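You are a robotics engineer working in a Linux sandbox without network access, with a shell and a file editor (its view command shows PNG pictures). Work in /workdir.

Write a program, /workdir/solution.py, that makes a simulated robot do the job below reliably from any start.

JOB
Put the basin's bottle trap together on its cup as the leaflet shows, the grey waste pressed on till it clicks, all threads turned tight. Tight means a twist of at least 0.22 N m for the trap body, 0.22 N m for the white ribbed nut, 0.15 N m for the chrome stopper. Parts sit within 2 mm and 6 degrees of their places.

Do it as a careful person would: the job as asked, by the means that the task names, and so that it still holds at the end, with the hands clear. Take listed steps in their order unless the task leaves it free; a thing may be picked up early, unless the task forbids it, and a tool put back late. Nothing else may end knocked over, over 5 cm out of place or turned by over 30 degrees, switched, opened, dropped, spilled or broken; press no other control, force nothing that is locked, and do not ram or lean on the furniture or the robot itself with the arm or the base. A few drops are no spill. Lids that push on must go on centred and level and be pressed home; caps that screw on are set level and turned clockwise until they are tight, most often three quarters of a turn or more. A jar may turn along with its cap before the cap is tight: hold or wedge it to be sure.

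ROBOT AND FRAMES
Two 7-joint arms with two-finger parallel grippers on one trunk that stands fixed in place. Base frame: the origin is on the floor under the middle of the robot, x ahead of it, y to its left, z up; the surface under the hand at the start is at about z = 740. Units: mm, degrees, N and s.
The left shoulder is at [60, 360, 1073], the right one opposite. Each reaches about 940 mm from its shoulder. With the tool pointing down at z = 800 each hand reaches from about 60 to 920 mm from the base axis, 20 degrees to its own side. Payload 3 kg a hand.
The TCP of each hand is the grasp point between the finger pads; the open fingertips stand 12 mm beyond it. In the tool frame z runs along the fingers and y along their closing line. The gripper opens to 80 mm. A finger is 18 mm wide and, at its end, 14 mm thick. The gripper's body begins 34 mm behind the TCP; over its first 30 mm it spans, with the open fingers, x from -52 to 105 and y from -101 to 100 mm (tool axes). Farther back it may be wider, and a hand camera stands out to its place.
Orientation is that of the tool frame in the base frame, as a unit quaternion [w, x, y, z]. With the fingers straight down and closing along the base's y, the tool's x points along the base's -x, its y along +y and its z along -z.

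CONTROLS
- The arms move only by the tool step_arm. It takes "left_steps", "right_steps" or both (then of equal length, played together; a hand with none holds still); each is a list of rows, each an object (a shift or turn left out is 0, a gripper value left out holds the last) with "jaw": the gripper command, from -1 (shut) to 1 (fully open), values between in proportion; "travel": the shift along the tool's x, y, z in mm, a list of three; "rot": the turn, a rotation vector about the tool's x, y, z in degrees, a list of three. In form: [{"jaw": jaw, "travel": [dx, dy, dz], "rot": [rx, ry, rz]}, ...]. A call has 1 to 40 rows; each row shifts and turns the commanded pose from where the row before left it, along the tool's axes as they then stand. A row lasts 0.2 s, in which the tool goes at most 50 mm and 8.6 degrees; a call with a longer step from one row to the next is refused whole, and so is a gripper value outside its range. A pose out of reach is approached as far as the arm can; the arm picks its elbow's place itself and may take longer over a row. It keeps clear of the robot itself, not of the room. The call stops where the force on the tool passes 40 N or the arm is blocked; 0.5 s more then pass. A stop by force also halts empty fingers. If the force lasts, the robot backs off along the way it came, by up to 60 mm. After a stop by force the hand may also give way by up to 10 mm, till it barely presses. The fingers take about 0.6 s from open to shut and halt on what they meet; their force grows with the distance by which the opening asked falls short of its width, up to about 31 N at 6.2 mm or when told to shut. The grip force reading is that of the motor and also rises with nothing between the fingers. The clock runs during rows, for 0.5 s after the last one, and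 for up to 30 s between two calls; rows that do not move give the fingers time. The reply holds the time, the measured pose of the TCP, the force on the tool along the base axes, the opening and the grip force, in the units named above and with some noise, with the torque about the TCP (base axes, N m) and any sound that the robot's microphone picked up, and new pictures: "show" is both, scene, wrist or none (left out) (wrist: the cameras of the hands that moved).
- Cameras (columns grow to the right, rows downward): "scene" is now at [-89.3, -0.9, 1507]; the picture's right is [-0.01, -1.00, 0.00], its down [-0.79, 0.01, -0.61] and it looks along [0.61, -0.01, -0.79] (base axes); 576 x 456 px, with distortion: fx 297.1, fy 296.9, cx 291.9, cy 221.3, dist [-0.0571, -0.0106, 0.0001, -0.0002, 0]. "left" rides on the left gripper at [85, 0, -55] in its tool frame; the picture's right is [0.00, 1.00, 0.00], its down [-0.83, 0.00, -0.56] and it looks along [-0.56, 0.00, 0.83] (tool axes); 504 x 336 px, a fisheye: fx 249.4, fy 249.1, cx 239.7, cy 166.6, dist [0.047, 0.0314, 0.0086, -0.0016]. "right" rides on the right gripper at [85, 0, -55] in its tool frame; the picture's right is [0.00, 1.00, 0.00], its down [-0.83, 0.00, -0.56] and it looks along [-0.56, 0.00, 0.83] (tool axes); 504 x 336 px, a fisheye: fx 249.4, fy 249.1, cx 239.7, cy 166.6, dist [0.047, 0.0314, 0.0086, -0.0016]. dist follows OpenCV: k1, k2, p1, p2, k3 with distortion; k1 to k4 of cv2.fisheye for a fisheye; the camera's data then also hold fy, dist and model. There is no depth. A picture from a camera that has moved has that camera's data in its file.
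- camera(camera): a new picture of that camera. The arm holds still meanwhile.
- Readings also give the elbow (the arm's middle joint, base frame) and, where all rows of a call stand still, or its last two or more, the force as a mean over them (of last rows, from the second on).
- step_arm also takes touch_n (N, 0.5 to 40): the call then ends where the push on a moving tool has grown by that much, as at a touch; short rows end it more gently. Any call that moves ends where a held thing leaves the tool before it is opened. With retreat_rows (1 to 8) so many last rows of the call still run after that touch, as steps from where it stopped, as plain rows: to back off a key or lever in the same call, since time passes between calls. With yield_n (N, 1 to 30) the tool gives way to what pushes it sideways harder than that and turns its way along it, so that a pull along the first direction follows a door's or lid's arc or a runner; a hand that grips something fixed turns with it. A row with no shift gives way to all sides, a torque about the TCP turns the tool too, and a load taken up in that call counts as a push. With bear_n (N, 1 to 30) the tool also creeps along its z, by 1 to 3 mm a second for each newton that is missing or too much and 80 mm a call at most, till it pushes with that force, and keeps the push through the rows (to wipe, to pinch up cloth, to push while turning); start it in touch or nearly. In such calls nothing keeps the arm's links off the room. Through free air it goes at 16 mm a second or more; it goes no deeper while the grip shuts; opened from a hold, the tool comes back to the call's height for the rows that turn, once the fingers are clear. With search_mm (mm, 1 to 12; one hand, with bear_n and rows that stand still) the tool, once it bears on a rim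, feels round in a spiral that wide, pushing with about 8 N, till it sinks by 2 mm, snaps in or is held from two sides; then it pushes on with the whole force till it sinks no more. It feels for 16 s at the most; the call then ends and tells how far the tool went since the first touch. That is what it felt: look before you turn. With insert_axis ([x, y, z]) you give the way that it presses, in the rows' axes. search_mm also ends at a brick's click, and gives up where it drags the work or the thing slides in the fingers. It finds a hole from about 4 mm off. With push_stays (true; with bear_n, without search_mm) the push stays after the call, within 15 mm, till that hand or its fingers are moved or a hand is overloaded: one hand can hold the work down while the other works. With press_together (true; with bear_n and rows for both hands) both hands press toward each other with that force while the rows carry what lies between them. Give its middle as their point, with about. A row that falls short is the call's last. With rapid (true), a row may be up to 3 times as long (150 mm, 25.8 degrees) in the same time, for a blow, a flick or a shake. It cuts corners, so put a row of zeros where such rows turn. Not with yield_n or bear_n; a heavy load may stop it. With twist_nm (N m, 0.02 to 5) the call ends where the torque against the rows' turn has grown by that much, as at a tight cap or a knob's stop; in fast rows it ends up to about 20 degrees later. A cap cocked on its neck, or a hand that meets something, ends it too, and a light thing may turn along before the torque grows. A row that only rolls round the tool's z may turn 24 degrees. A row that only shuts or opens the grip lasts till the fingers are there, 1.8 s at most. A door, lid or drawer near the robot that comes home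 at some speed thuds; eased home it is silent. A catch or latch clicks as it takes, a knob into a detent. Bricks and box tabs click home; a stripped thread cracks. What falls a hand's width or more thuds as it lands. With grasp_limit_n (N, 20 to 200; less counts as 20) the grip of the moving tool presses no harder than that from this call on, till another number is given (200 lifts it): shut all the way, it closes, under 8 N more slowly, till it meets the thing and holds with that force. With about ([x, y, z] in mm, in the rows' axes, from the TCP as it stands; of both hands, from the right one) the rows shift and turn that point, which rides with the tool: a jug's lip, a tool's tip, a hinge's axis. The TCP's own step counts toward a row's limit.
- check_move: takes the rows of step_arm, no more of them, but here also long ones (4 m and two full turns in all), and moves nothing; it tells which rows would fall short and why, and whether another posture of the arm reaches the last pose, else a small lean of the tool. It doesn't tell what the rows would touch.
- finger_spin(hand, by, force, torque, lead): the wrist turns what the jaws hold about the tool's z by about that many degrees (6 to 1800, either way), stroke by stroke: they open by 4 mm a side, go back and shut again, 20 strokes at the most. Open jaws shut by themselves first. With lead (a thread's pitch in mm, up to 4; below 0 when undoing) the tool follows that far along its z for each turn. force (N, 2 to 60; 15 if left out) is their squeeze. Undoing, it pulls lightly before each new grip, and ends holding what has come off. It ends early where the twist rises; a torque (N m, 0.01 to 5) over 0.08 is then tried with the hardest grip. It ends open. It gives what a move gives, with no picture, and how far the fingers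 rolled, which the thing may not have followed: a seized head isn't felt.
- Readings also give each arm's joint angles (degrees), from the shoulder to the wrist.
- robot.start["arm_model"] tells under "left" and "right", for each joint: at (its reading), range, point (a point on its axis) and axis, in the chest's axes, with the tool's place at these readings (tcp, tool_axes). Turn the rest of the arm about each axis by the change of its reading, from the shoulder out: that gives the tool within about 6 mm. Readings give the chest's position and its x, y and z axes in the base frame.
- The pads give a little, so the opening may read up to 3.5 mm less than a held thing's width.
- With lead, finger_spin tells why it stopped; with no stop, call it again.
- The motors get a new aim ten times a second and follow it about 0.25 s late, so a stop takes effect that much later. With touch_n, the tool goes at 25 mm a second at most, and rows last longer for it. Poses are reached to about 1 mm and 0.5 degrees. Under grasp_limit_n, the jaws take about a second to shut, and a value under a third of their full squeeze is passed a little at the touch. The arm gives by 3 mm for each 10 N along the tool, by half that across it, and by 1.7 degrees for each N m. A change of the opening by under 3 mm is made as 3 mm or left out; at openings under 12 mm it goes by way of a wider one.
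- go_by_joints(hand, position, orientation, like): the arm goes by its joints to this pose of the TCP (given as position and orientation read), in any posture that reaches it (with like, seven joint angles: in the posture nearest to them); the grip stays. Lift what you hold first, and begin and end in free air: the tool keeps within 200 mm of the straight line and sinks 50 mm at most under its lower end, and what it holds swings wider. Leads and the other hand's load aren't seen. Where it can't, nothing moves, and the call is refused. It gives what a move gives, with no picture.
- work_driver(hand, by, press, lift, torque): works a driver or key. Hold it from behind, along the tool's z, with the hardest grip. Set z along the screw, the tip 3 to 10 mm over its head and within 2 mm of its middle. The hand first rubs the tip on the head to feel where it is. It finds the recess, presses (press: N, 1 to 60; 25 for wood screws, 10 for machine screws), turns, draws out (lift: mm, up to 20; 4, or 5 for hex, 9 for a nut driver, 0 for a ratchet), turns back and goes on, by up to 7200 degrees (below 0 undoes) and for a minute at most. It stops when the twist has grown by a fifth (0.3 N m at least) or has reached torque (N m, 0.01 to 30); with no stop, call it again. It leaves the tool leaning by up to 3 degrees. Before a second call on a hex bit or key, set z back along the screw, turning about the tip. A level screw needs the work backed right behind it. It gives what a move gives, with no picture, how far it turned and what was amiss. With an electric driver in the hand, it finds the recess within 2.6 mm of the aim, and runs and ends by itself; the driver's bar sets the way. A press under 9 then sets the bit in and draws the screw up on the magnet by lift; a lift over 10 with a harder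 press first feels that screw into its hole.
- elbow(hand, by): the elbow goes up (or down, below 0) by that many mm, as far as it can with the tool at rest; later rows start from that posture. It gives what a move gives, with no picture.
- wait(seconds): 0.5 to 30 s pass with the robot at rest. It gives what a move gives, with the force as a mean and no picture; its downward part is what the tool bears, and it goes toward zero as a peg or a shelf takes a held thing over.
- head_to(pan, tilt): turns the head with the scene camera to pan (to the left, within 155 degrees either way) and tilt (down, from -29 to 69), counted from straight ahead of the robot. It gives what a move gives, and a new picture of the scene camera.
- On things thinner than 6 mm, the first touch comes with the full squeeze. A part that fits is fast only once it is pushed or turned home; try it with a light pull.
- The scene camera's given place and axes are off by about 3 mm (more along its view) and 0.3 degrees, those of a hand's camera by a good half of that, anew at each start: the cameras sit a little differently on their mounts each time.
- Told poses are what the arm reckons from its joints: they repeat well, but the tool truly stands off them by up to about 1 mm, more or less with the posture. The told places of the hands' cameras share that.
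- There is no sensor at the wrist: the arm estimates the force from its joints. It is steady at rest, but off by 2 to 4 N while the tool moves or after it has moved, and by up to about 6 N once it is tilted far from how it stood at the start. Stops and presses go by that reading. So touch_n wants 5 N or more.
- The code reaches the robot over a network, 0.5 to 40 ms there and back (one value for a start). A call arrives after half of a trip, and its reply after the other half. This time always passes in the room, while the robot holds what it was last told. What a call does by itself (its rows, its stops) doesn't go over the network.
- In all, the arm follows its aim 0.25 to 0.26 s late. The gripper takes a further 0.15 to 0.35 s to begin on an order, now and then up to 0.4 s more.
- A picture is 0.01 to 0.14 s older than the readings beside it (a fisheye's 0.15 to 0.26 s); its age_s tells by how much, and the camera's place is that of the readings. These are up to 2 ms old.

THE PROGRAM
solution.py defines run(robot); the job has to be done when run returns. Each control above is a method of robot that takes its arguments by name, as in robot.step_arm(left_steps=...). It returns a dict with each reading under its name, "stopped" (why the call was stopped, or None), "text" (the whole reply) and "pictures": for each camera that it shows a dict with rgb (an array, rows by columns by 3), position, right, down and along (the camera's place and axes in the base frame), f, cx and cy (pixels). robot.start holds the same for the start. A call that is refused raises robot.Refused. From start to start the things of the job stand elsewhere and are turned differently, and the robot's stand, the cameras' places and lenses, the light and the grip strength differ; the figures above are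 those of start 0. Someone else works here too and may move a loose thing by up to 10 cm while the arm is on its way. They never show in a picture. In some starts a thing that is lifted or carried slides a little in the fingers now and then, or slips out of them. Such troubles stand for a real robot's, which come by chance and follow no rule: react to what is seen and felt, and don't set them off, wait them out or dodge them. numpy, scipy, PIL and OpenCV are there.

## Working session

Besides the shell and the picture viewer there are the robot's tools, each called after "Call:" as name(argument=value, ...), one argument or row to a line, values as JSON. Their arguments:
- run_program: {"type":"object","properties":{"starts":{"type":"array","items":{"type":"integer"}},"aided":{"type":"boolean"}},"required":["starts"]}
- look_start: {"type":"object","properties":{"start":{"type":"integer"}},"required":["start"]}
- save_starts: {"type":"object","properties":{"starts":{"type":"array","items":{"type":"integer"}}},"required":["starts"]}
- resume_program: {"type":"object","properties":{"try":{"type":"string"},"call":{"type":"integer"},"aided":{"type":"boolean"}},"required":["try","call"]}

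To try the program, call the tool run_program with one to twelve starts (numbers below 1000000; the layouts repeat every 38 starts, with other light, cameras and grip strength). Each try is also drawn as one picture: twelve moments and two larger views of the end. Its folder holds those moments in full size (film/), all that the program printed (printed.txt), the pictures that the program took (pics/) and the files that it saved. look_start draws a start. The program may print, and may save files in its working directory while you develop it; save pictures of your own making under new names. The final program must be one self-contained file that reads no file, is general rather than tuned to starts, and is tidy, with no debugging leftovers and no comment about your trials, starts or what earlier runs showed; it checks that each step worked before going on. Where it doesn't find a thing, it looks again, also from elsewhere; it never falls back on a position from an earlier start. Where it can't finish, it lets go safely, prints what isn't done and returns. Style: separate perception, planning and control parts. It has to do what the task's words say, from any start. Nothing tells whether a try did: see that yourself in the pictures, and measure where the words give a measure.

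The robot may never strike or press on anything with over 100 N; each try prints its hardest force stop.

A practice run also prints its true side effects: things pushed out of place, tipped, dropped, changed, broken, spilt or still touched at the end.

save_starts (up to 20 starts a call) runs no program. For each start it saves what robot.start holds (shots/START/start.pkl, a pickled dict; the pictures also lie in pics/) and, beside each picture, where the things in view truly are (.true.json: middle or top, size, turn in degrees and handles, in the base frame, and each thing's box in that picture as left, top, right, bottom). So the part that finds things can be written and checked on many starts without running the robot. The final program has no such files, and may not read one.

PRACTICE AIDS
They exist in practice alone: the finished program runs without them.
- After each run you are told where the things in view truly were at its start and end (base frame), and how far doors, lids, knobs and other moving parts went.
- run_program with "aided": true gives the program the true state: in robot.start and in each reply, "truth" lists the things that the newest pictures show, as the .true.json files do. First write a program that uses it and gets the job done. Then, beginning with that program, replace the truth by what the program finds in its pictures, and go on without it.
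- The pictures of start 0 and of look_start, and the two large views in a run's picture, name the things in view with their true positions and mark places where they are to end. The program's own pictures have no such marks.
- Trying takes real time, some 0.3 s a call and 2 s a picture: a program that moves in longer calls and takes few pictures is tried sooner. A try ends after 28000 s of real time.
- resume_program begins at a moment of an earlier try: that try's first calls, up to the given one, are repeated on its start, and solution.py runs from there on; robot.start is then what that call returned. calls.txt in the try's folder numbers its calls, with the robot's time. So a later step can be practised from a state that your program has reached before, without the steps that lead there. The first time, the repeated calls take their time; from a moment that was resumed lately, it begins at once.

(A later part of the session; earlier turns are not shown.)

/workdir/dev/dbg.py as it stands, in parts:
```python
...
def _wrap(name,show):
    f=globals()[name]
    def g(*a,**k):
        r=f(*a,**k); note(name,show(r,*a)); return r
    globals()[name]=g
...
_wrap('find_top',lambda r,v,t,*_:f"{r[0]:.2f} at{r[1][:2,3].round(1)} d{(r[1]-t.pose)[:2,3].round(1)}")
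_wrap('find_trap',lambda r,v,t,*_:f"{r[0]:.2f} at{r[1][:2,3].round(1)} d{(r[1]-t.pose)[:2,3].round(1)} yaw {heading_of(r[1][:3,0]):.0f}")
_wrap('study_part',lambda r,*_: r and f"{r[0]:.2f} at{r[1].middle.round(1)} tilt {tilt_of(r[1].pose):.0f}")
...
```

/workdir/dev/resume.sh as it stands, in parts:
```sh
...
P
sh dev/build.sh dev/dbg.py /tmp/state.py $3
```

```bash
cd /workdir && cat src/e_job.py | head -420
```

```text
# ======================================================================
# The job
# ======================================================================

ATTEMPTS = 4
SEEN, CLEAR = 0.2, 0.35   # the least scores at which a loose part is believed, and the trap or a part on it
FINGERTIP = 12.0          # beyond the TCP


class Lookout:
    """Keeps the world up to date by looking."""

    def __init__(self, rig):
        self.rig, self.world = rig, rig.world

    def read_room(self):
        world = self.world
        views = [View(self.rig.robot.start['pictures']['scene'])]
        world.board = find_board(views)
        world.wall = find_wall(views, world.board)
        for hand in self.rig.hands:
            hand.park()
        views = [self.rig.look_ahead()]
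        world.board = find_board(views)
        world.wall, world.leaflet = find_wall(views, world.board), find_leaflet(views, world.board)
        views = self.overviews(world.board @ shift(35), (95, 270))
        world.board = find_board(views, world.board)
        self.search(views, list(PARTS), world.board @ shift(40), (224, 450))
        world.rails = [Thing(RAILS, shift(*world.things[name].middle[:2], BOARD_Z))
                       for name in ON_RAILS if name in world.things]

    def overviews(self, frame, half):
        """Pictures from above of an area of the table."""
        grid = plan_grid(frame, half, 185).swapaxes(0, 1)
        grid[1::2] = grid[1::2, ::-1].copy()
        ahead, views = heading_of(self.world.board[:3, 0]), []
        for target in grid.reshape(-1, 3):
            try:
                views.append(self.rig.look_at(target, 300, elevations=(78, 68), headings=(ahead, ahead + 180)))
            except Refusal:
                continue
        return views

    def search(self, views, names, frame, half):
        found = find_parts(views, self.world, names, frame, half) if views else {}
        self.world.things.update({name: thing for name, (_, thing) in found.items()})

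    def close_views(self, target, distance, elevations):
        """Pictures of a place from two sides; none if the hands can't get there."""
        try:
            return self.rig.look_round(target, distance, elevations)
        except Refusal:
            return []

    def locate(self, name):
        """Finds exactly how a part lies, searching ever more widely if need be. Gives the close views of it."""
        world = self.world
        for area in ('spot', 'near', 'table'):
            if area == 'near' and name in world.things:
                frame = placed(world.board, world.things[name].middle)
                self.search(self.close_views(frame[:3, 3], 300, (78, 65)), [name], frame, (140, 140))
            elif area == 'table':
                frame, loose = world.board @ shift(60), list(PARTS)[list(PARTS).index(name):]
                self.search(self.overviews(frame, (185, 462)), loose, frame, (290, 580))
            if name in world.things:
                middle = world.things[name].middle
                views = (self.close_views(middle, 150 + SHAPES[name].reach, (75, 60, 48))
                         or self.close_views(middle, 240, (75, 60, 48, 38)))
                sighting = views and study_part(views, world, name, middle)
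                if sighting and sighting[0] > SEEN:
                    world.things[name] = sighting[1]
                    return views
        raise Trouble(f'the {PARTS[name].title} is nowhere to be seen')

    def locate_trap(self, name):
        """Finds where the trap stands and how it is turned, with that part on it or not. Gives the views of it."""
        trap, below = self.world.things['cup'], built(name, False)
        shapes = [below, below.topped(SHAPES[name], PARTS[name].lands), built(name)]
        for radius, distance in ((14, 150), (112, 250), (14, 150)):
            height = trap.shape.height
            views = self.rig.look_round(trap.middle + height / 5 * Z, distance + height / 3, (45, 55))
            score, pose = find_trap(views, shapes, trap.pose, radius)
            if score > (CLEAR if radius < 20 else SEEN):
                trap.pose = pose
                if radius < 20:
                    return views
        raise Trouble('the trap is not standing where it can be seen')

    def inspect(self, name):
        """The pose in which a part sits on the trap, in the trap's frame; None if it is not on it."""
        part, trap = PARTS[name], self.world.things['cup']
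        views = self.locate_trap(name)
        trap.shape = built(name, False)
        score, pose = (find_ring_on_trap(views, self.world.board, trap, name) if part.ring
                       else find_on_trap(views, trap, name))
        print('   inspect', name, round(score, 2), (pose[:3, 3] - part.seat * Z).round(1), tilt_of(pose).round(1))
        if score < CLEAR:
            return None
        trap.shape = trap.shape.topped(SHAPES[name], pose[2, 3] if pose[2, 3] > part.seat + 2 else part.seat)
        self.world.things.pop(name, None)
        return pose


class Fitter:
    """Puts the trap together, part by part."""

    def __init__(self, rig):
        self.rig, self.world, self.lookout = rig, rig.world, Lookout(rig)
        self.done = []
        self.aim_off = np.zeros(3)    # along the tool's axes, learnt from where a ring has caught on the rim

    @property
    def trap(self):
        return self.world.things['cup']

    # Picking up and setting down

    def pick(self, name):
        """Grips a loose part and lifts it. Gives the hand that holds it."""
        world, part = self.world, PARTS[name]
        views = self.lookout.locate(name)
        hand, plan = self.rig.choose(f'grip the {part.title}', lambda hand: plan_pick(world, hand, name))
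        hand.set_gap(part.opening)
        hand.travel(plan.tool @ shift(z=-STAND_OFF), plan.joints)
        thing, view = world.things[name], hand.look()
        pose = fit(thing.shape, thing.pose, views + [view], (2, 2, 0.3, 0, 0, 0))
        if fitness(thing.shape, pose, [view]) < 0.5 * fitness(thing.shape, pose, views):
            raise Trouble(f'the {part.title} no longer lies as it did')
        grip = inverse(thing.pose) @ plan.tool
        hand.move(pose @ grip @ shift(z=-35))
        hand.feel(pose @ grip, stride=3.0)
        if norm((pose @ grip - hand.pose)[:3, 3]) > 4:
            raise Trouble(f'the fingers met something on the way to the {part.title}')
        self.take_hold(hand, part)
        x, _, z = (inverse(hand.pose) @ pose @ grip)[:3, 3]
        hand.load = Thing(world.things.pop(name).shape, shift(x, 0, z) @ inverse(grip))
        self.check_load(hand, name, hand.look(hand.rows_to(moved(hand.commanded, STAND_OFF * Z), 12.0)))
        return hand

    def check_load(self, hand, name, view):
        """Makes sure that the part is still held, and notes how it sits in the fingers."""
        if not hand.holds(PARTS[name]):
            raise Trouble(f'the {PARTS[name].title} slipped out of the fingers')
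        if not PARTS[name].soft:
            hand.load = find_load(view, name, hand.load)

    def set_down(self, hand, name, to_work=False):
        """Rests the held part on the board: where it can be gripped better, or where the trap is to be built."""
        world, hands, title = self.world, self.rig.hands, PARTS[name].title
        plan = (plan_set_down(world, hand, name, *plan_work_spots(world, hands)) if to_work
                else plan_set_down(world, hand, name, *plan_spare_spots(world, hand), hands))
        if plan is None:
            raise Trouble(f'there is no room to set the {title} down')
        hand.travel(moved(plan.tool, STAND_OFF * Z), plan.joints)
        hand.rise(20 - STAND_OFF, 12.0)
        hand.press(30, 9.0)
        world.things[name] = Thing(hand.load.shape, hand.pose @ hand.load.pose)
        hand.let_go(PARTS[name])
        hand.go(hand.rows_to(hand.commanded @ shift(z=-STAND_OFF), 15.0))

    def fetch(self, name):
        """Gives a hand that holds the part straight from above, after as many new grips as that takes."""
        for _ in range(5):
            hand = self.pick(name)
            if lean_of(hand.load.pose) < 5:
                return hand
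            self.set_down(hand, name)
        raise Trouble(f'the {PARTS[name].title} cannot be gripped straight')

    # Putting parts on

    def take_aim(self, hand, name):
        """Brings the held part over the trap, after a look at both from next to there."""
        trap = self.trap
        for _ in range(2):
            plan = plan_over(self.world, hand, trap.shape.height + 18, inverse(hand.load.pose),
                             WOUND_UP if PARTS[name].pitch else MIDWAY, aside=AIM_ASIDE)
            if plan is None:
                raise Trouble(f'the {hand.side} hand cannot get over the trap')
            hand.travel(plan.tool @ shift(-AIM_ASIDE), plan.joints)
            view = hand.look()
            self.check_load(hand, name, view)
            score, pose = find_top([view], trap, [Thing(hand.load.shape, view.tool @ hand.load.pose)])
            if score > CLEAR:
                trap.pose = pose
                return hand.move(plan.tool)
            self.lookout.locate_trap(name)
        raise Trouble('the top of the trap cannot be made out')

    def bring_over(self, hand, height, within=0.2):
        """Holds the part level, with its foot over the middle of the trap at that height."""
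        goal = placed(levelled(hand.commanded @ hand.load.pose), self.trap.pose[:3, 3] + height * Z)
        hand.align(goal @ inverse(hand.load.pose) @ shift(*self.aim_off), within)

    def height_of_load(self, hand):
        return (hand.pose @ hand.load.pose - self.trap.pose)[2, 3]

    def lower(self, hand, name):
        """Lowers the held part onto the trap as far as it goes easily; tells whether it got past the trap's rim."""
        part = PARTS[name]
        if part.soft:
            self.bring_over(hand, part.meets + 4, within=2)
            hand.load = find_load(hand.look([{}] * 3), name, hand.load)
        self.bring_over(hand, part.meets + 2.5)
        hand.press(self.height_of_load(hand) - part.lands, 9.0)
        height = self.height_of_load(hand)
        print('   landed', name, round(height - part.lands, 1), (hand.pose @ hand.load.pose - self.trap.pose)[:2, 3].round(1))
        if part.aside:
            slant = find_ring_slant(hand.look(), hand.load, self.trap)
            if norm(slant) > 3:
                self.aim_off -= 0.5 * slant / norm(slant)
            return norm(slant) <= 3
        if part.meets - part.lands < 4:       # too small a step to be felt
            return True
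        past_rim = max(part.meets - 5, (part.meets + part.lands) / 2)
        if self.height_of_load(hand) > past_rim:
            self.check_load(hand, name, hand.look())
        return self.height_of_load(hand) <= past_rim

    def put_on(self, hand, name):
        """Leaves the held part on the trap, started in its thread or its fit."""
        part, self.rig.sounds = PARTS[name], ''
        for _ in range(1 if part.ring else 3):
            self.take_aim(hand, name)
            if self.lower(hand, name):
                break
            hand.rise(self.trap.shape.height + 18 - self.height_of_load(hand), 4.0)
        else:
            raise Trouble(f'the {part.title} caught on the rim')
        if part.pitch:
            self.stroke(hand, part, min(STROKE, hand.reserve - RUN_OUT), 2.5)
        elif name in ('waste', 'gasket'):
            hand.press(part.lands - part.seat + 3, 18.0)
            print('   pushed', name, round(self.height_of_load(hand) - part.seat, 1))
        self.trap.shape = self.trap.shape.topped(SHAPES[name], self.height_of_load(hand))
        hand.let_go(part)
        hand.rise(STAND_OFF)

    def come_over(self, height, gap, **wishes):
        """Gives an empty hand that stands centred over the trap, with its fingertips at that height."""
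        hand, plan = self.rig.choose('get over the trap', lambda hand: plan_over(
            self.world, hand, height + FINGERTIP + 15, TOOL_DOWN, **wishes))
        hand.set_gap(gap)
        hand.travel(plan.tool, plan.joints)
        hand.align(moved(plan.tool, -15 * Z), within=0.5)
        return hand

    def press_down(self, name, pose, heading):
        """Presses a part down with the fingertips, on the two sides that lie along that heading.

        A ring that still stands over the rim is only pressed flush with it, which keeps it from tipping.
        """
        part = PARTS[name]
        gap, face = part.press
        top = carry(pose, SHAPES[name].hull)[:, 2].max()
        if part.ring and top > part.meets + 1.5:
            gap -= 10
        above = max(self.trap.shape.height, top) + 3
        hand = self.come_over(above, gap, headings=(heading - 90, heading + 90))
        start = hand.commanded
        hand.press(above - part.seat - face, 32.0)
        print('   press', name, gap, round(hand.pose[2, 3] - BOARD_Z - FINGERTIP - face - part.seat, 1))
        hand.move(moved(start, 10 * Z))

    def take_off(self, name, pose):
        """Pinches a ring that hangs askew on the trap by its two level sides, and lays it on the board."""
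        part, ring, heading = PARTS[name], Thing(SHAPES[name], self.trap.pose @ pose), heading_of(pose[:3, 2])
        hand = self.come_over(self.trap.shape.height + 15, 70, headings=(heading, heading + 180))
        hand.feel(placed(hand.commanded, ring.middle + (FINGERTIP - 2.5) * Z))
        hand.squash(ring.shape.hull[:, 0].max() * 2 - 14)
        hand.load = Thing(ring.shape, inverse(hand.pose) @ ring.pose)
        self.trap.shape = built(name, False)
        clear = moved(hand.commanded, STAND_OFF * Z)
        hand.play(hand.rows_to(clear, 3.0))       # this may stop where the ring comes free and goes limp
        hand.move(clear, 4.0)
        self.set_down(hand, name)

    def seat(self, name, pose):
        """Presses a part until it is seen to be home, or on its thread. Gives its pose there."""
        part = PARTS[name]
        for presses in range(7):
            if pose is None:
                raise Trouble(f'the {part.title} is not on the trap')
            level, height = tilt_of(pose) < 4.5, pose[2, 3]
            silent = name == 'waste' and not any(sound in self.rig.sounds for sound in ('snap', 'click'))
            if level and (height < part.lands + 2 if part.pitch else presses > 2 * silent and height < part.seat + 1.5):
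                return pose
            hanging = part.ring and carry(pose, SHAPES[name].hull)[:, 2].max() > part.meets + 4
            if hanging and (presses > 2 or tilt_of(pose) > 19):
                self.take_off(name, pose)
                break
            self.press_down(name, pose, heading_of(pose[:3, 2]) if tilt_of(pose) > 2 else 70 * presses)
            pose = self.lookout.inspect(name)
        raise Trouble(f'the {part.title} does not go home')

    # Threads

    def stroke(self, hand, part, degrees, give):
        """Turns the gripped part clockwise, leaning on it till the arm gives by so much, to keep the cup still."""
        hand.go([{'travel': [0, 0, give + part.pitch * degrees / 360]}, *hand.roll(degrees), {'travel': [0, 0, -give]}])

    def come_round(self, name, height, reserve):
        """Gives a hand with its open fingers round a part that sits at that height on the trap."""
        part, trap = PARTS[name], self.trap
        hand = self.come_over(trap.shape.height + 4, part.opening, reserve=reserve)
        if hand.feel(moved(hand.commanded, (BOARD_Z + height + part.grip - hand.pose[2, 3]) * Z), 10.0, 3.0):
            raise Trouble(f'the fingers met something on the way to the {part.title}')
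        return hand

    def take_hold(self, hand, part):
        hand.grip(part)
        if not hand.holds(part):
            raise Trouble(f'the fingers shut to {hand.gap:.0f} mm on the {part.title}')

    def leave_trap(self, hand, part):
        hand.let_go(part)
        self.trap.pose = placed(self.trap.pose, [*hand.pose[:2, 3], BOARD_Z])
        hand.rise(STAND_OFF)

    def screw_down(self, name, height):
        """Runs a part down its thread, stroke by stroke, with the trap standing free."""
        part = PARTS[name]
        lead = part.pitch * STROKE / 360
        hand, due = self.come_round(name, height, WOUND_UP - 90), height
        while True:
            score, pose = find_between_fingers(hand.look(), name, shift(*hand.pose[:2, 3], BOARD_Z + height))
            if score < SEEN:
                raise Trouble(f'the {part.title} is not between the fingers')
            height = pose[2, 3] - BOARD_Z
            print('   stroke', (pose - hand.pose)[:2, 3].round(1), round(height - part.seat, 1), round(due - part.seat, 1), round(score, 2))
            if due < part.seat - (1.2 if height < part.seat + 1.2 else 8):
                break
            upright = levelled(hand.commanded @ TOOL_DOWN) @ TOOL_DOWN
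            hand.go(hand.rows_to(placed(upright, pose[:3, 3] + part.grip * Z), 10.0) + hand.roll(-90))
            self.take_hold(hand, part)
            behind = height - max(due, part.seat)
            self.stroke(hand, part, STROKE, np.clip(3 * behind, 2.5, 8))
            hand.let_go(part)
            hand.go(hand.roll(90 - STROKE))
            due, height = due - lead, max(height - lead, part.seat)
        self.leave_trap(hand, part)

    def tighten(self, name):
        """Turns a part tight with one hand while the other holds the trap from the side."""
        part = PARTS[name]
        for _ in range(5):
            pose = self.seat(name, self.lookout.inspect(name))
            hand = self.come_round(name, pose[2, 3], MIDWAY)
            holder = self.rig.other(hand)
            if hold := plan_hold(self.world, hand, holder, name):
                break
            self.take_hold(hand, part)
            self.stroke(hand, part, 80, 0)
            self.leave_trap(hand, part)
        else:
            raise Trouble('there is no room to hold the trap')
        roll, lift, plan = hold
        print('   hold', round(roll), lift, round(plan.cost, 1), (plan.tool[:3, 3] - self.trap.pose[:3, 3]).round(), plan.tool[:3, 2].round(2))
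        hand.go(hand.roll(roll))
        self.take_hold(hand, part)
        stand_off = plan.tool @ shift(z=-HOLDER_STAND_OFF)
        holder.travel(stand_off, plan.joints)
        hand.rise(lift, 10.0)
        holder.move(plan.tool @ shift(z=-50))
        if holder.feel(plan.tool, 10.0, 4.0):
            raise Trouble('the holding hand met something on its way')
        holder.set_gap(0)
        self.twist(hand, holder, part)
        holder.set_gap(80)
        holder.move(stand_off)
        if lift:
            hand.rise(8 - lift, 10.0)
            hand.press(12, 8.0)
        self.leave_trap(hand, part)
        holder.park()

    def twist(self, hand, holder, part):
        """Turns the gripped part in small steps until the hands feel well over the twist that it must have."""
        def felt():
            return np.array([hand.reading('ft_torque')[2], -holder.reading('ft_torque')[2]])

        for _ in range(16):
            hand.go([{}] * 3)
            idle, twists = felt(), [np.zeros(2)]
            for _ in range(TIGHTENING_TURN // 3):
                hand.go(hand.roll(3, stride=1) + [{}] * 3)
                twists.append(felt() - idle)
                if min(np.mean(twists[-2:], 1)) > 2.1 * part.tight:
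                    print('   twists', *np.round(twists, 2).T)
                    return
            print('   twists', *np.round(twists, 2).T)
            hand.let_go(part)
            hand.go(hand.roll(-TIGHTENING_TURN))
            self.take_hold(hand, part)
        raise Trouble(f'the {part.title} does not get tight')

    # The whole

    def fit_part(self, name, anew):
        """Takes a part from where it lies to its place; `anew` tells that it may be on the trap already."""
        if name == 'cup':
            self.set_down(self.fetch(name), name, to_work=True)
            self.trap.pose = shift(*self.trap.pose[:2, 3], BOARD_Z)
            self.lookout.locate_trap(name)
            return
        if not anew or (pose := self.lookout.inspect(name)) is None:
            self.put_on(self.fetch(name), name)
            pose = self.lookout.inspect(name)
        pose = self.seat(name, pose)
        if PARTS[name].pitch:
            self.screw_down(name, pose[2, 3])
            self.tighten(name)
            if self.seat(name, self.lookout.inspect(name))[2, 3] > PARTS[name].seat + 1.5:
                raise Trouble(f'the {PARTS[name].title} is tight before it is home')

    def free_hand(self, hand, name):
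        """After a mishap: leaves a hand empty and clear, with what it held resting on the trap or the board."""
        part, trap = PARTS[name], self.world.things.get('cup') if name != 'cup' else None
```

```bash
cd /workdir && python - <<'E'
p='dev/dbg.py'; s=open(p).read()
s=s.replace("""_wrap('find_trap',lambda r,v,t,*_:f"{r[0]:.2f} at{r[1][:2,3].round(1)} d{(r[1]-t.pose)[:2,3].round(1)}""","""_wrap('find_trap',lambda r,v,sh,g,*_:f"{r[0]:.2f} at{r[1][:2,3].round(1)} d{(r[1]-g)[:2,3].round(1)}""")
open(p,'w').write(s)
E
sh dev/build.sh dev/dbg.py; sed -n 420,480p src/e_job.py; cat src/d_control.py; cat src/b_tracking.py
```

```text
        part, trap = PARTS[name], self.world.things.get('cup') if name != 'cup' else None
        pose, gripping = hand.pose @ (hand.load.pose if hand.load else np.eye(4)), hand.holds(part)
        offset = (pose - trap.pose)[:3, 3] if trap else np.full(3, np.inf)
        at_trap = norm(offset[:2]) < 12 and offset[2] < part.meets - 5
        if hand.load and gripping and not at_trap:
            hand.rise(min(max(1040 - hand.pose[2, 3], 0), STAND_OFF), 6.0)
            return self.set_down(hand, name)
        if hand.load and not at_trap:
            self.world.things[name] = Thing(hand.load.shape, shift(*pose[:2, 3], BOARD_Z))
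        elif gripping and lean_of(hand.pose) < 10:
            hand.press(150, 12.0)
        hand.load = None
        sideways = lean_of(hand.pose) > 65
        hand.set_gap(80 if sideways else min(max(hand.gap + 12, part.opening), 80))
        if hand.pose[2, 3] < 1020:
            hand.feel(hand.commanded @ shift(z=-HOLDER_STAND_OFF if sideways else -STAND_OFF), 15.0, 5.0)

    def free_hands(self, name):
        for hand in sorted(self.rig.hands, key=lambda hand: -lean_of(hand.pose)):
            if hand.load or not hand.parked:
                self.free_hand(hand, name)

    def finish_part(self, name):
        """Fits a part, trying anew after each mishap."""
        self.aim_off = np.zeros(3)
        for attempt in range(ATTEMPTS):
            for hand in self.rig.hands:
                hand.setbacks = hand.setbacks + (not hand.parked) if attempt else 0
            try:
                if attempt:
                    self.free_hands(name)
                return self.fit_part(name, attempt > 0)
            except Trouble as trouble:
                print(f'While fitting the {PARTS[name].title}: {trouble}.')
        raise Trouble(f'the {PARTS[name].title} could not be fitted')

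    def work(self):
        self.lookout.read_room()
        for name in PARTS:
            self.finish_part(name)
            self.done.append(name)
        for hand in self.rig.hands:
            hand.park()


def run(robot):
    fitter = Fitter(Rig(robot))
    try:
        fitter.work()
    except Trouble as trouble:
        print('Trouble', trouble)


# ======================================================================
# Control
# ======================================================================

DESCENT = 9.0             # the longest row on the way down, so that a stop by force comes in time


class Refusal(Trouble):
    """A move was not begun."""


def touched(reply):
    """Whether a call ended at the touch that it was told to feel for."""
    return 'as much as was asked' in (reply['stopped'] or '')


class Rig:
    """The robot and its newest readings."""

    def __init__(self, robot):
        self.robot = robot
        self.readings = dict(robot.start)
        self.sounds = ''
        self.world = World()
        chest = shift(*robot.start['chest position'])
        chest[:3, :3] = np.array(robot.start['chest axes']).T
        self.hands = [Hand(self, side, Kinematics(robot.start['arm_model'][side], chest))
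                      for side in ('left', 'right')]

    def call(self, control, **arguments):
        try:
            reply = getattr(self.robot, control)(**arguments)
        except self.robot.Refused as refusal:
            raise Refusal(f'{control} was refused: {refusal}') from refusal
        self.readings.update(reply)
        self.sounds += str(reply.get('heard') or '')
        return reply

    def other(self, hand):
        return self.hands[hand is self.hands[0]]

    def choose(self, what, planner):
        """The hand for which the planner gives the cheaper Plan, and that Plan. The other arm makes way."""
        options = []
        for hand in self.hands:
            self.world.idle_arm = self.other(hand).parked_bulk
            if plan := planner(hand):
                detour = not can_reach(self.world, hand, plan)
                options.append((plan.cost + 0.7 * hand.parked + 4 * hand.setbacks + 40 * detour, hand, plan))
        if not options:
            raise Refusal(f'neither hand can {what}')
        _, hand, plan = min(options, key=lambda option: option[0])
        self.other(hand).park()
        self.world.idle_arm = self.other(hand).bulk()
        return hand, plan

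    def look_at(self, target, distance, **wishes):
        """A picture of the target from whichever hand gets the better view."""
        hand, plan = self.choose('get a view', lambda hand: plan_look(self.world, hand, target, distance, **wishes))
        hand.travel(plan.tool, plan.joints)
        return hand.look()

    def look_round(self, target, distance, elevations):
        """Two pictures of the target from different sides."""
        first = self.look_at(target, distance, elevations=elevations)
        return [first, self.look_at(target, distance, elevations=elevations, unlike=first.eye)]

    def look_ahead(self):
        """A picture of the table from the head."""
        return View(self.call('head_to', pan=0, tilt=46)['pictures']['scene'])


class Hand:
    """One arm with its gripper and its camera."""

    def __init__(self, rig, side, kinematics):
        self.rig, self.side, self.kinematics = rig, side, kinematics
        self.mount = find_mount(rig.robot.start['pictures'][side])
        self.load = None          # the held Thing, with its pose in the tool frame
        self.commanded = self.pose
        self.parked, self.parked_bulk = False, None
        self.setbacks = 0         # how often it has failed with the present part

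    def reading(self, name):
        return np.array(self.rig.readings[f'{self.side}_{name}'], float)

    @property
    def pose(self):
        pose = shift(*self.reading('position'))
        pose[:3, :3] = Rotation.from_quat(np.roll(self.reading('orientation'), -1)).as_matrix()
        return pose

    @property
    def joints(self):
        return self.reading('joint angles')

    @property
    def reserve(self):
        return self.kinematics.reserve(self.joints)

    @property
    def gap(self):
        return float(self.reading('finger_gap'))

    def balls(self):
        """Balls in the tool frame that cover the hand and what it holds."""
        balls = hand_balls(self.gap)
        if self.load is None:
            return balls
        hull = carry(self.load.pose, self.load.shape.hull)
        return np.vstack([balls, np.c_[hull, np.ones(len(hull))]])

    def bulk(self, roll=0):
        """Balls in the base frame that cover the hand and the forearm; a few big ones do for a parked hand."""
        middles, radii = self.kinematics.arm_balls(self.joints[None])
        balls = np.array([[0, 0, -70, 115.0], [0, 0, -180, 75]]) if self.parked else self.balls()
        middles = np.vstack([middles[0], carry(self.pose @ turn(Z, roll), balls[:, :3])])
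        return np.c_[middles, np.r_[radii, balls[:, 3]]]

    def play(self, rows, **options):
        """Runs rows of step_arm, up to the first stop."""
        self.parked = False
        for first in range(0, len(rows), 40):
            reply = self.rig.call('step_arm', **{f'{self.side}_steps': rows[first:first + 40]}, **options)
            start = end = self.commanded
            for row in rows[first:first + 40]:
                end = end @ shift(*row.get('travel', ())) @ turn(row.get('rot', 0 * Z), 1)
            way = (end - start)[:3, 3]
            if touched(reply):
                end = moved(start, way * ((self.pose - start)[:3, 3] @ way) / (way @ way))
            elif reply['stopped'] or norm((self.pose - end)[:3, 3]) > 10 + norm(self.reading('ft_force')):
                end = self.pose
            self.commanded = end
            if reply['stopped']:
                break
        return reply

    def rows_to(self, target, stride, swivel=7.0):
        """Rows that lead straight from the present pose to the target."""
        change = inverse(self.commanded) @ target
        twist = Rotation.from_matrix(change[:3, :3]).as_rotvec()
        count = int(np.ceil(max(norm(change[:3, 3]) / stride, np.degrees(norm(twist)) / swivel, 1)))
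        return [{'travel': (change[:3, 3] @ cv2.Rodrigues(twist * row / count)[0] / count).tolist(),
                 'rot': np.degrees(twist / count).tolist()} for row in range(count)]

    def go(self, rows, **options):
        """Runs rows that should meet nothing."""
        return self.unhindered(self.play(rows, **options))

    def unhindered(self, reply):
        if reply['stopped']:
            raise Trouble(f"the {self.side} hand was stopped: {reply['stopped']}")
        return reply

    def move(self, target, stride=25.0):
        """Goes straight to a pose through free air."""
        way = (target - self.commanded)[:3, 3]
        self.go(self.rows_to(target, min(stride, DESCENT) if way[2] < -0.3 * norm(way) else stride))
        off = norm(self.pose[:3, 3] - target[:3, 3])
        if off > 12:
            raise Trouble(f'the {self.side} hand fell {off:.0f} mm short')

    def align(self, target, within=0.2):
        """Comes to a pose so that the foot of the load, or else the TCP, is exactly over its place.

        The joints stick a little, so the hand comes in the same way each time and aims off by what it missed.
        """
        foot = self.load.pose if self.load else np.eye(4)
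        sideways = np.cross(Z, target[:3, 3] - self.kinematics.points[0])
        aim = target
        for attempt in range(8):
            self.move(moved(aim, 5 * sideways / norm(sideways) + 10 * Z), 12.0)
            self.go(self.rows_to(aim, 3.0) + [{}])
            miss = ((self.pose - target) @ foot)[:3, 3] * [1, 1, 0]
            if norm(miss) < within + 0.04 * attempt:
                break
            aim = moved(aim, -miss / min(attempt + 1, 2))
        print('   aligned', attempt, miss[:2].round(2), (aim - target)[:2, 3].round(1))

    def feel(self, target, force=8.0, stride=2.0):
        """Goes straight toward a pose until it meets something with that force; tells whether it did."""
        reply = self.play(self.rows_to(target, stride), touch_n=force)
        if 'left the tool' in (reply['stopped'] or ''):
            self.unhindered(reply)
        return bool(reply['stopped'])

    def press(self, depth, force):
        """Goes down, by at most that depth and what the arm gives, until it pushes with that force."""
        depth += 0.7 * force
        stride = max(depth / 39.9, 1.0)
        return self.feel(moved(self.commanded, -depth * Z), force - 2 * stride, stride)

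    def rise(self, height, stride=25.0):
        self.move(moved(self.commanded, height * Z), stride)

    def roll(self, degrees, stride=23.0):
        """Rows that turn the tool about its own axis; clockwise, when it points down."""
        count = int(np.ceil(abs(degrees) / stride))
        return [{'rot': [0, 0, degrees / count]}] * count if count else [{}]

    def travel(self, goal, joints):
        """Goes to a pose anywhere; by way of its place of rest if there is no direct way."""
        try:
            self.swing(goal, joints)
        except Refusal:
            print('   refused')
            self.swing(*plan_rest(self.rig.world, self))
            self.swing(goal, joints)

    def swing(self, goal, joints):
        """Goes to a pose by the joints, round and over what is in the way."""
        self.rig.world.idle_arm = self.rig.other(self).bulk()
        route = plan_route(self.rig.world, self, goal, joints)
        if route is None:
            raise Refusal(f'there is no free way for the {self.side} hand')
        start, end, end_joints = route
        if not np.allclose(start, self.pose):
            self.move(start)
        self.parked = False
        postures = np.linspace(self.joints, end_joints, 2 + int(abs(end_joints - self.joints)[:6].max() / 70))[1:]
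        for pose, posture in zip([*self.kinematics.forward(postures)[0][:-1], end], postures):
            reply = self.rig.call('go_by_joints', hand=self.side, position=pose[:3, 3].tolist(), like=posture.tolist(),
                                  orientation=np.roll(Rotation.from_matrix(pose[:3, :3]).as_quat(), 1).tolist())
            self.commanded = self.pose if reply['stopped'] else pose
            self.unhindered(reply)
        if not np.allclose(end, goal):
            self.move(goal)

    def park(self):
        """Goes up and to its own side, out of the other arm's way."""
        if not self.parked:
            self.swing(*plan_rest(self.rig.world, self))
            if self.load is None:
                self.set_gap(80)
            self.parked = True
            self.parked_bulk = self.bulk()

    def set_gap(self, gap, limit=200):
        if abs(gap - self.gap) > 0.7:
            self.play([{'jaw': gap / 40 - 1}], grasp_limit_n=limit)

    def squash(self, gap):
        """Shuts to that gap so slowly that a rubber ring does not jump."""
        self.play([{'jaw': (gap + more) / 40 - 1} for more in range(16, -1, -4)] + [{}] * 3)

    def grip(self, part):
        if part.soft:
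            self.squash(part.width)
        else:
            self.set_gap(0, limit=20 if part.aside else 200)

    def let_go(self, part):
        self.load = None
        self.set_gap(min(max(part.opening, self.gap + 11), 80))

    def holds(self, part):
        """Whether the fingers feel something of the part's width between them."""
        if part.soft:
            return self.reading('grip_force') > 1 and self.gap > 25
        return self.reading('grip_force') > 10 and abs(self.gap - part.width) < 4 and self.gap > 1

    def look(self, rows=()):
        """A picture from this hand's camera, with the arm at rest after the rows."""
        picture = self.go([*rows, {}], show='wrist')['pictures'][self.side]
        return View(picture, self.pose, self.mount, self.gap)


def find_load(view, name, load):
    """The part between the fingers, with its pose in the tool frame; `load` is how it was last known.

    One view tells turns and depth only roughly, so small changes in them are not believed.
    """
    def fitted(slack):
        return inverse(view.tool) @ fit(load.shape, view.tool @ load.pose, [view], slack, axes=view.tool[:3, :3])

    by_wall, spin = bool(PARTS[name].aside), 4 * (name == 'body')
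    loose = fitted((4, 0.3, 4, 2 if by_wall else 0.5, 6, spin))
    if axis_angle(loose, load.pose) > 3 or abs(loose - load.pose)[2, 3] > 1.6:
        return Thing(load.shape, loose)
    return Thing(load.shape, fitted((2, 0.3 * by_wall, 0, 0, 0, spin)))


def find_top(views, trap, blockers=(), slack=4):
    """(fitness, pose) of the standing trap, from how its round top shows in the views."""
    crown = trap.shape.crown()
    pose = fit(crown, trap.pose, views, (slack, slack, 0, 0, 0, 0), blockers)
    return fitness(crown, pose, views, blockers), pose


def find_trap(views, shapes, guess, radius):
    """(fitness, pose) of the standing trap in any of these shapes, within the radius and turned any way."""
    offsets = [offset for offset in plan_grid(np.eye(4), (radius, radius), 14).reshape(-1, 3) if norm(offset) < radius + 7]
    found = []
    for trunk in (shape.crown(shape.height) for shape in shapes):
        poses = [leap(trunk, moved(guess, offset), views, np.array([6, 6, 0, 0, 0, 0])) for offset in offsets]
        pose = fit(trunk, max(poses, key=lambda pose: fitness(trunk, pose, views)), views, (3, 3, 0, 0, 0, 0))
        found.append((fitness(trunk, pose, views), pose))
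    score, pose = max(found, key=lambda entry: entry[0])
    return score, max((pose @ turn(Z, heading) for heading in steps(120)), key=lambda pose: fitness(shapes[-1], pose, views))


def find_on_trap(views, trap, name):
    """(score, pose in the trap's frame) of a part that has been put on it, anywhere on its way home."""
    part, shape = PARTS[name], SHAPES[name]
    found = [(0.0, shift(z=part.seat))]
    for height in np.arange(part.seat, part.meets + 4, 4):
        pose = fit(shape, trap.pose @ shift(z=height), views, (1, 1, 2.5, 4, 4, 0), [trap])
        if (pose - trap.pose)[2, 3] > part.seat - 2.5:
            found.append((fitness(shape.crown(), pose, views, [trap]), inverse(trap.pose) @ pose))
    return max(found, key=lambda entry: entry[0])


def find_ring_on_trap(views, board, trap, name):
    """The same for a ring, which may also hang askew on the trap or lie across its top."""
    part, shape = PARTS[name], SHAPES[name]
    core = circle(shape.hull[:, 0].max() - 1.4, shape.height - 1.2, 24)
    colours = [colour_maps(view, board)[colour_of(name)] ** 0.35 for view in views]     # thin things look paler

    def showing(poses):
        """The share of the ring that shows in its colour, less the share that shows in another."""
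        points = carry(poses, core)
        shown = [~trap.hides(points.reshape(-1, 3), view.eye).reshape(len(poses), -1) for view in views]
        right = [sample(colour, view.project(points)) for view, colour in zip(views, colours)]
        return np.mean(shown * (2 * np.array(right) - 1), (0, 2))

    levels = np.array([trap.pose @ shift(z=height) for height in np.arange(part.seat, trap.shape.height + 5, 3)])
    askew = np.array([turn(Z, heading) @ shift(aside) @ turn(Y, tilt)
                      for heading in steps(12) for tilt in (0, 10, 20, 30, 45) for aside in (-5, 0, 5, 12)])
    askew = (levels[-8:, None] @ askew).reshape(-1, 4, 4)
    poses = np.array([fit(shape, pose, views, (0.7, 0.7, 2, 0, 0, 0), [trap]) for pose in levels[showing(levels).argsort()[-2:]]]
                     + [fit(shape, pose, views, (2, 2, 2, 5, 5, 0), [trap]) for pose in askew[showing(askew).argsort()[-5:]]])
    scores = np.sqrt(np.maximum(showing(poses) / 0.4, 0)) * [fitness(shape, pose, views, [trap]) for pose in poses]
    best = (scores * np.where(tilt_of(poses) < 0.5, 1.15, 1)).argmax()
    return scores[best], inverse(trap.pose) @ poses[best]


def find_between_fingers(view, name, guess):
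    """(fitness, pose) of an upright part on the trap, seen between the open fingers."""
    shape = SHAPES[name].crown(SHAPES[name].height)
    pose = fit(shape, guess, [view], (2, 2, 1.5, 0, 0, 0))
    return fitness(shape, pose, [view]), pose


def find_ring_slant(view, load, trap):
    """How a ring that is held by its wall has been tipped by the trap: the lean of its axis, along the tool's axes."""
    pose = fit(load.shape, view.tool @ load.pose, [view], (0.5, 0.5, 2, 5, 5, 0), [trap], view.tool[:3, :3])
    pose = inverse(view.tool) @ pose
    print('   slant', (pose - load.pose)[:3, 3].round(1), np.degrees(pose - load.pose)[:2, 2].round(1))
    return np.degrees(pose - load.pose)[:3, 2]
```

Call:
run_program(
  starts=[0,7,12,18,19,31,9,4],
  aided=true,
)

```text
start 0: the program ran to its end; ended at 1249 s after 687 calls; force stops 0; side effects: none; picture: runs/048_start0/film.png
truly, at the start (base frame, mm): trap cup middle [539.0, -2.0, 776.0], turned -110.0 degrees; red seal middle [440.0, 163.0, 760.0], turned -84.0 degrees; chrome pipe middle [354.0, 48.0, 786.0], turned 3.0 degrees; blue washer middle [464.0, -305.0, 754.0], turned 38.0 degrees; black gasket middle [619.0, -231.0, 761.0], turned -84.0 degrees; chrome strainer middle [579.0, 98.0, 756.0], turned 99.0 degrees; trap body middle [421.0, 367.0, 767.0], turned 9.0 degrees; white ribbed nut middle [466.0, 247.0, 761.0], turned -176.0 degrees; grey waste middle [638.0, -52.0, 775.0], turned -110.0 degrees; chrome stopper middle [529.0, -144.0, 762.0], turned 76.0 degrees; trap leaflet middle [854.0, -34.0, 873.0], turned -85.0 degrees; trap parts board middle [524.0, 21.0, 749.0], turned -84.0 degrees
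truly, at the end (base frame, mm): trap cup middle [448.0, -6.0, 776.0], turned -142.0 degrees; red seal middle [449.0, -6.0, 788.0], turned -29.0 degrees; chrome pipe middle [448.0, -6.0, 877.0], turned -1.0 degrees; black gasket middle [448.0, -6.0, 937.0], turned -178.0 degrees; chrome strainer middle [448.0, -6.0, 938.0], turned -57.0 degrees; trap body middle [438.0, -17.0, 833.0], turned -133.0 degrees; white ribbed nut middle [448.0, -6.0, 877.0], turned -110.0 degrees; grey waste middle [448.0, -6.0, 930.0], turned 51.0 degrees; chrome stopper middle [448.0, -6.0, 956.0], turned 104.0 degrees
29 While fitting the trap cup: the trap cup no longer lies as it did.
calls 687 pictures 137 cpu 112

start 7: the program ran to its end; ended at 1893 s after 1105 calls; force stops 0; side effects: none; picture: runs/048_start7/film.png
truly, at the start (base frame, mm): trap cup middle [659.0, -43.0, 776.0], turned 99.0 degrees; red seal middle [604.0, 65.0, 760.0], turned -91.0 degrees; chrome pipe middle [632.0, -239.0, 796.0], turned -38.0 degrees; blue washer middle [730.0, -45.0, 754.0], turned 66.0 degrees; black gasket middle [736.0, -347.0, 761.0], turned -91.0 degrees; chrome strainer middle [827.0, -280.0, 747.0], turned 143.0 degrees; trap body middle [641.0, 236.0, 774.0], turned -29.0 degrees; white ribbed nut middle [526.0, 75.0, 759.0], turned -91.0 degrees; grey waste middle [558.0, -378.0, 775.0], turned -87.0 degrees; chrome stopper middle [570.0, -200.0, 762.0], turned 30.0 degrees
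truly, at the end (base frame, mm): trap cup middle [594.0, -66.0, 776.0], turned 176.0 degrees; red seal middle [594.0, -65.0, 788.0], turned 87.0 degrees; chrome pipe middle [594.0, -66.0, 877.0], turned 89.0 degrees; blue washer middle [594.0, -66.0, 879.0], turned -131.0 degrees; black gasket middle [595.0, -66.0, 937.0], turned -80.0 degrees; chrome strainer middle [594.0, -66.0, 938.0], turned -180.0 degrees; trap body middle [580.0, -72.0, 833.0], turned -159.0 degrees; white ribbed nut middle [594.0, -66.0, 882.0], turned -68.0 degrees; grey waste middle [594.0, -66.0, 930.0], turned -154.0 degrees; chrome stopper middle [594.0, -66.0, 956.0], turned 72.0 degrees
951 While fitting the chrome stopper: the chrome stopper does not get tight.
calls 1105 pictures 136 cpu 113

start 12: the program ran to its end; ended at 1246 s after 686 calls; force stops 0; side effects: none; picture: runs/048_start12/film.png
truly, at the start (base frame, mm): trap cup middle [550.0, 117.0, 776.0], turned 42.0 degrees; red seal middle [456.0, 295.0, 760.0], turned -80.0 degrees; chrome pipe middle [551.0, -168.0, 796.0], turned -117.0 degrees; blue washer middle [436.0, 55.0, 754.0], turned 78.0 degrees; black gasket middle [663.0, -86.0, 761.0], turned -80.0 degrees; chrome strainer middle [650.0, 21.0, 756.0], turned -27.0 degrees; trap body middle [561.0, 499.0, 771.0], turned 48.0 degrees; white ribbed nut middle [597.0, 270.0, 761.0], turned -179.0 degrees; grey waste middle [470.0, -92.0, 775.0], turned -112.0 degrees; chrome stopper middle [424.0, 172.0, 762.0], turned -132.0 degrees; trap parts board middle [550.0, 159.0, 749.0], turned -80.0 degrees; trap leaflet middle [887.0, 166.0, 873.0], turned -67.0 degrees
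truly, at the end (base frame, mm): trap cup middle [559.0, 137.0, 776.0], turned -159.0 degrees; red seal middle [558.0, 137.0, 788.0], turned 112.0 degrees; chrome pipe middle [559.0, 137.0, 877.0], turned -53.0 degrees; black gasket middle [559.0, 138.0, 937.0], turned 61.0 degrees; chrome strainer middle [559.0, 138.0, 938.0], turned 50.0 degrees; trap body middle [547.0, 127.0, 833.0], turned -139.0 degrees; white ribbed nut middle [559.0, 137.0, 877.0], turned 58.0 degrees; grey waste middle [559.0, 137.0, 930.0], turned 18.0 degrees; chrome stopper middle [559.0, 137.0, 956.0], turned 124.0 degrees
calls 686 pictures 128 cpu 109

start 18: the program ran to its end; ended at 1423 s after 765 calls; force stops 0; side effects: none; picture: runs/048_start18/film.png
truly, at the start (base frame, mm): trap cup middle [630.0, 103.0, 776.0], turned -154.0 degrees; red seal middle [537.0, 177.0, 760.0], turned -90.0 degrees; chrome pipe middle [731.0, -165.0, 796.0], turned 159.0 degrees; blue washer middle [686.0, -68.0, 754.0], turned 12.0 degrees; black gasket middle [677.0, -233.0, 761.0], turned -90.0 degrees; chrome strainer middle [627.0, 191.0, 756.0], turned 51.0 degrees; trap body middle [527.0, 348.0, 774.0], turned 152.0 degrees; white ribbed nut middle [487.0, 49.0, 761.0], turned -69.0 degrees; grey waste middle [524.0, -203.0, 775.0], turned 89.0 degrees; chrome stopper middle [729.0, 274.0, 762.0], turned -37.0 degrees; trap parts board middle [607.0, 27.0, 749.0], turned -90.0 degrees
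truly, at the end (base frame, mm): trap cup middle [687.0, 67.0, 776.0], turned 121.0 degrees; red seal middle [687.0, 66.0, 788.0], turned -117.0 degrees; chrome pipe middle [687.0, 67.0, 877.0], turned -67.0 degrees; black gasket middle [687.0, 66.0, 937.0], turned 65.0 degrees; chrome strainer middle [687.0, 66.0, 938.0], turned 165.0 degrees; trap body middle [701.0, 61.0, 833.0], turned -23.0 degrees; white ribbed nut middle [687.0, 67.0, 877.0], turned -21.0 degrees; grey waste middle [687.0, 67.0, 930.0], turned -122.0 degrees; chrome stopper middle [687.0, 67.0, 956.0], turned 127.0 degrees
truly, parts that move: entrance handle turns from 0 (shut) to 35 (open) degrees: -0 at the start, -0 to -0 on the way, -0 at the end
539 While fitting the chrome strainer: the right hand fell 36 mm short.
564 While fitting the chrome strainer: the chrome strainer is not on the trap.
calls 765 pictures 154 cpu 130

start 19: the program ran to its end; ended at 355 s after 181 calls; force stops 0; side effects: none; picture: runs/048_start19/film.png
truly, at the start (base frame, mm): trap cup middle [507.0, -123.0, 776.0], turned -65.0 degrees; red seal middle [500.0, 5.0, 760.0], turned -101.0 degrees; chrome pipe middle [428.0, -410.0, 796.0], turned -110.0 degrees; blue washer middle [389.0, -465.0, 754.0], turned 130.0 degrees; black gasket middle [560.0, -424.0, 761.0], turned -101.0 degrees; chrome strainer middle [618.0, 51.0, 756.0], turned 163.0 degrees; trap body middle [678.0, -208.0, 771.0], turned -69.0 degrees; white ribbed nut middle [418.0, 48.0, 757.0], turned -51.0 degrees; grey waste middle [501.0, -294.0, 775.0], turned 167.0 degrees; chrome stopper middle [421.0, -169.0, 762.0], turned -117.0 degrees; trap parts board middle [541.0, -156.0, 749.0],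 turned -101.0 degrees; trap leaflet middle [906.0, -260.0, 873.0], turned -119.0 degrees
truly, at the end (base frame, mm): trap cup middle [558.0, -123.0, 776.0], turned -75.0 degrees; red seal middle [558.0, -123.0, 788.0], turned -90.0 degrees; chrome pipe middle [428.0, -410.0, 796.0], turned -110.0 degrees; blue washer middle [389.0, -465.0, 754.0], turned 130.0 degrees; black gasket middle [560.0, -424.0, 761.0], turned -101.0 degrees; chrome strainer middle [618.0, 51.0, 756.0], turned 163.0 degrees; trap body middle [712.0, -312.0, 765.0], turned 26.0 degrees; white ribbed nut middle [418.0, 48.0, 757.0], turned -51.0 degrees; grey waste middle [501.0, -294.0, 775.0], turned 167.0 degrees; chrome stopper middle [421.0, -169.0, 762.0], turned -117.0 degrees; trap leaflet middle [909.0, -260.0, 873.0], turned -118.0 degrees; trap parts board middle [541.0, -156.0, 749.0], turned -101.0 degrees
31 While fitting the trap cup: the right hand was stopped: stopped in row 6 (right hand): the held thing left the tool; the commanded pose is now the measured one.
133 While fitting the trap body: the right hand was stopped: stopped (right hand): the held thing left the tool; the commanded pose is now the measured one.
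155 While fitting the trap body: neither hand can grip the trap body.
168 While fitting the trap body: neither hand can grip the trap body.
181 While fitting the trap body: neither hand can grip the trap body.
181 Trouble the trap body could not be fitted
calls 181 pictures 49 cpu 62

start 31: the program ran to its end; ended at 1259 s after 693 calls; force stops 1, the hardest at 40 N; side effects: none; picture: runs/048_start31/film.png
truly, at the start (base frame, mm): trap cup middle [618.0, 28.0, 776.0], turned 138.0 degrees; red seal middle [553.0, 143.0, 760.0], turned -87.0 degrees; chrome pipe middle [771.0, -111.0, 796.0], turned 73.0 degrees; blue washer middle [474.0, 15.0, 750.0], turned -123.0 degrees; black gasket middle [715.0, -259.0, 761.0], turned -87.0 degrees; chrome strainer middle [622.0, -153.0, 756.0], turned 101.0 degrees; trap body middle [647.0, 325.0, 774.0], turned -43.0 degrees; white ribbed nut middle [752.0, 97.0, 761.0], turned 0.0 degrees; grey waste middle [584.0, -305.0, 775.0], turned -167.0 degrees; chrome stopper middle [638.0, 124.0, 762.0], turned -160.0 degrees; trap parts board middle [631.0, -3.0, 749.0], turned -87.0 degrees
truly, at the end (base frame, mm): trap cup middle [653.0, -32.0, 776.0], turned 150.0 degrees; chrome pipe middle [653.0, -32.0, 877.0], turned 64.0 degrees; black gasket middle [653.0, -33.0, 937.0], turned 145.0 degrees; chrome strainer middle [653.0, -32.0, 938.0], turned -122.0 degrees; trap body middle [661.0, -19.0, 833.0], turned 56.0 degrees; white ribbed nut middle [653.0, -32.0, 877.0], turned 77.0 degrees; grey waste middle [653.0, -32.0, 930.0], turned 50.0 degrees; chrome stopper middle [653.0, -32.0, 956.0], turned 75.0 degrees
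227 While fitting the chrome pipe: the right hand was stopped: stopped in row 6 (right hand): the held thing left the tool; the commanded pose is now the measured one.
calls 693 pictures 135 cpu 107

start 9: the program ran to its end; ended at 2971 s after 1723 calls; force stops 0; side effects: none; picture: runs/048_start9/film.png
truly, at the start (base frame, mm): trap cup middle [571.0, 76.0, 776.0], turned 141.0 degrees; red seal middle [466.0, 178.0, 760.0], turned -82.0 degrees; chrome pipe middle [726.0, -23.0, 786.0], turned -147.0 degrees; blue washer middle [732.0, -131.0, 751.0], turned 165.0 degrees; black gasket middle [663.0, -208.0, 761.0], turned -82.0 degrees; chrome strainer middle [401.0, 363.0, 751.0], turned -141.0 degrees; trap body middle [609.0, 337.0, 775.0], turned -158.0 degrees; white ribbed nut middle [429.0, 31.0, 761.0], turned -96.0 degrees; grey waste middle [513.0, -258.0, 775.0], turned 5.0 degrees; chrome stopper middle [524.0, 259.0, 762.0], turned -101.0 degrees; trap parts board middle [557.0, 39.0, 749.0], turned -82.0 degrees
truly, at the end (base frame, mm): trap cup middle [560.0, -6.0, 776.0], turned -44.0 degrees; red seal middle [560.0, -6.0, 788.0], turned 34.0 degrees; chrome pipe middle [560.0, -6.0, 877.0], turned -44.0 degrees; black gasket middle [561.0, -5.0, 937.0], turned -26.0 degrees; chrome strainer middle [560.0, -5.0, 938.0], turned 43.0 degrees; trap body middle [548.0, -15.0, 833.0], turned -141.0 degrees; white ribbed nut middle [560.0, -6.0, 883.0], turned 170.0 degrees; grey waste middle [560.0, -6.0, 930.0], turned -112.0 degrees; chrome stopper middle [560.0, -6.0, 956.0], turned 96.0 degrees
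55 While fitting the red seal: the left hand was stopped: stopped (left hand): the held thing left the tool; the commanded pose is now the measured one.
957 While fitting the chrome stopper: the chrome stopper does not get tight.
1303 While fitting the chrome stopper: the chrome stopper does not get tight.
1653 While fitting the chrome stopper: the chrome stopper does not get tight.
calls 1723 pictures 157 cpu 135

start 4: the program ran to its end; ended at 794 s after 394 calls; force stops 0; side effects: none; picture: runs/048_start4/film.png
truly, at the start (base frame, mm): trap cup middle [612.0, 92.0, 776.0], turned -123.0 degrees; red seal middle [517.0, 219.0, 760.0], turned -83.0 degrees; chrome pipe middle [778.0, -32.0, 786.0], turned 78.0 degrees; blue washer middle [743.0, 82.0, 754.0], turned -72.0 degrees; black gasket middle [708.0, -170.0, 761.0], turned -83.0 degrees; chrome strainer middle [464.0, 30.0, 753.0], turned -9.0 degrees; trap body middle [581.0, 321.0, 775.0], turned 101.0 degrees; white ribbed nut middle [437.0, 396.0, 757.0], turned 26.0 degrees; grey waste middle [550.0, -187.0, 775.0], turned 150.0 degrees; chrome stopper middle [666.0, -11.0, 762.0], turned -123.0 degrees; trap parts board middle [606.0, 79.0, 749.0], turned -83.0 degrees
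truly, at the end (base frame, mm): trap cup middle [553.0, 106.0, 776.0], turned -27.0 degrees; red seal middle [554.0, 107.0, 788.0], turned -154.0 degrees; chrome pipe middle [796.0, 26.0, 770.0], turned 96.0 degrees; blue washer middle [744.0, 82.0, 754.0], turned -72.0 degrees; black gasket middle [708.0, -170.0, 761.0], turned -83.0 degrees; chrome strainer middle [464.0, 30.0, 753.0], turned -9.0 degrees; trap body middle [568.0, 111.0, 833.0], turned 16.0 degrees; white ribbed nut middle [437.0, 397.0, 757.0], turned 26.0 degrees; grey waste middle [550.0, -187.0, 775.0], turned 150.0 degrees; chrome stopper middle [667.0, -11.0, 762.0], turned -123.0 degrees
truly, parts that move: entrance handle turns from 0 (shut) to 35 (open) degrees: -0 at the start, -0 to -0 on the way, -0 at the end
220 While fitting the chrome pipe: the right hand was stopped: stopped (right hand): the held thing left the tool; the commanded pose is now the measured one.
282 While fitting the chrome pipe: the chrome pipe is nowhere to be seen.
337 While fitting the chrome pipe: the chrome pipe is nowhere to be seen.
394 While fitting the chrome pipe: the chrome pipe is nowhere to be seen.
394 Trouble the chrome pipe could not be fitted
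calls 394 pictures 121 cpu 149
```

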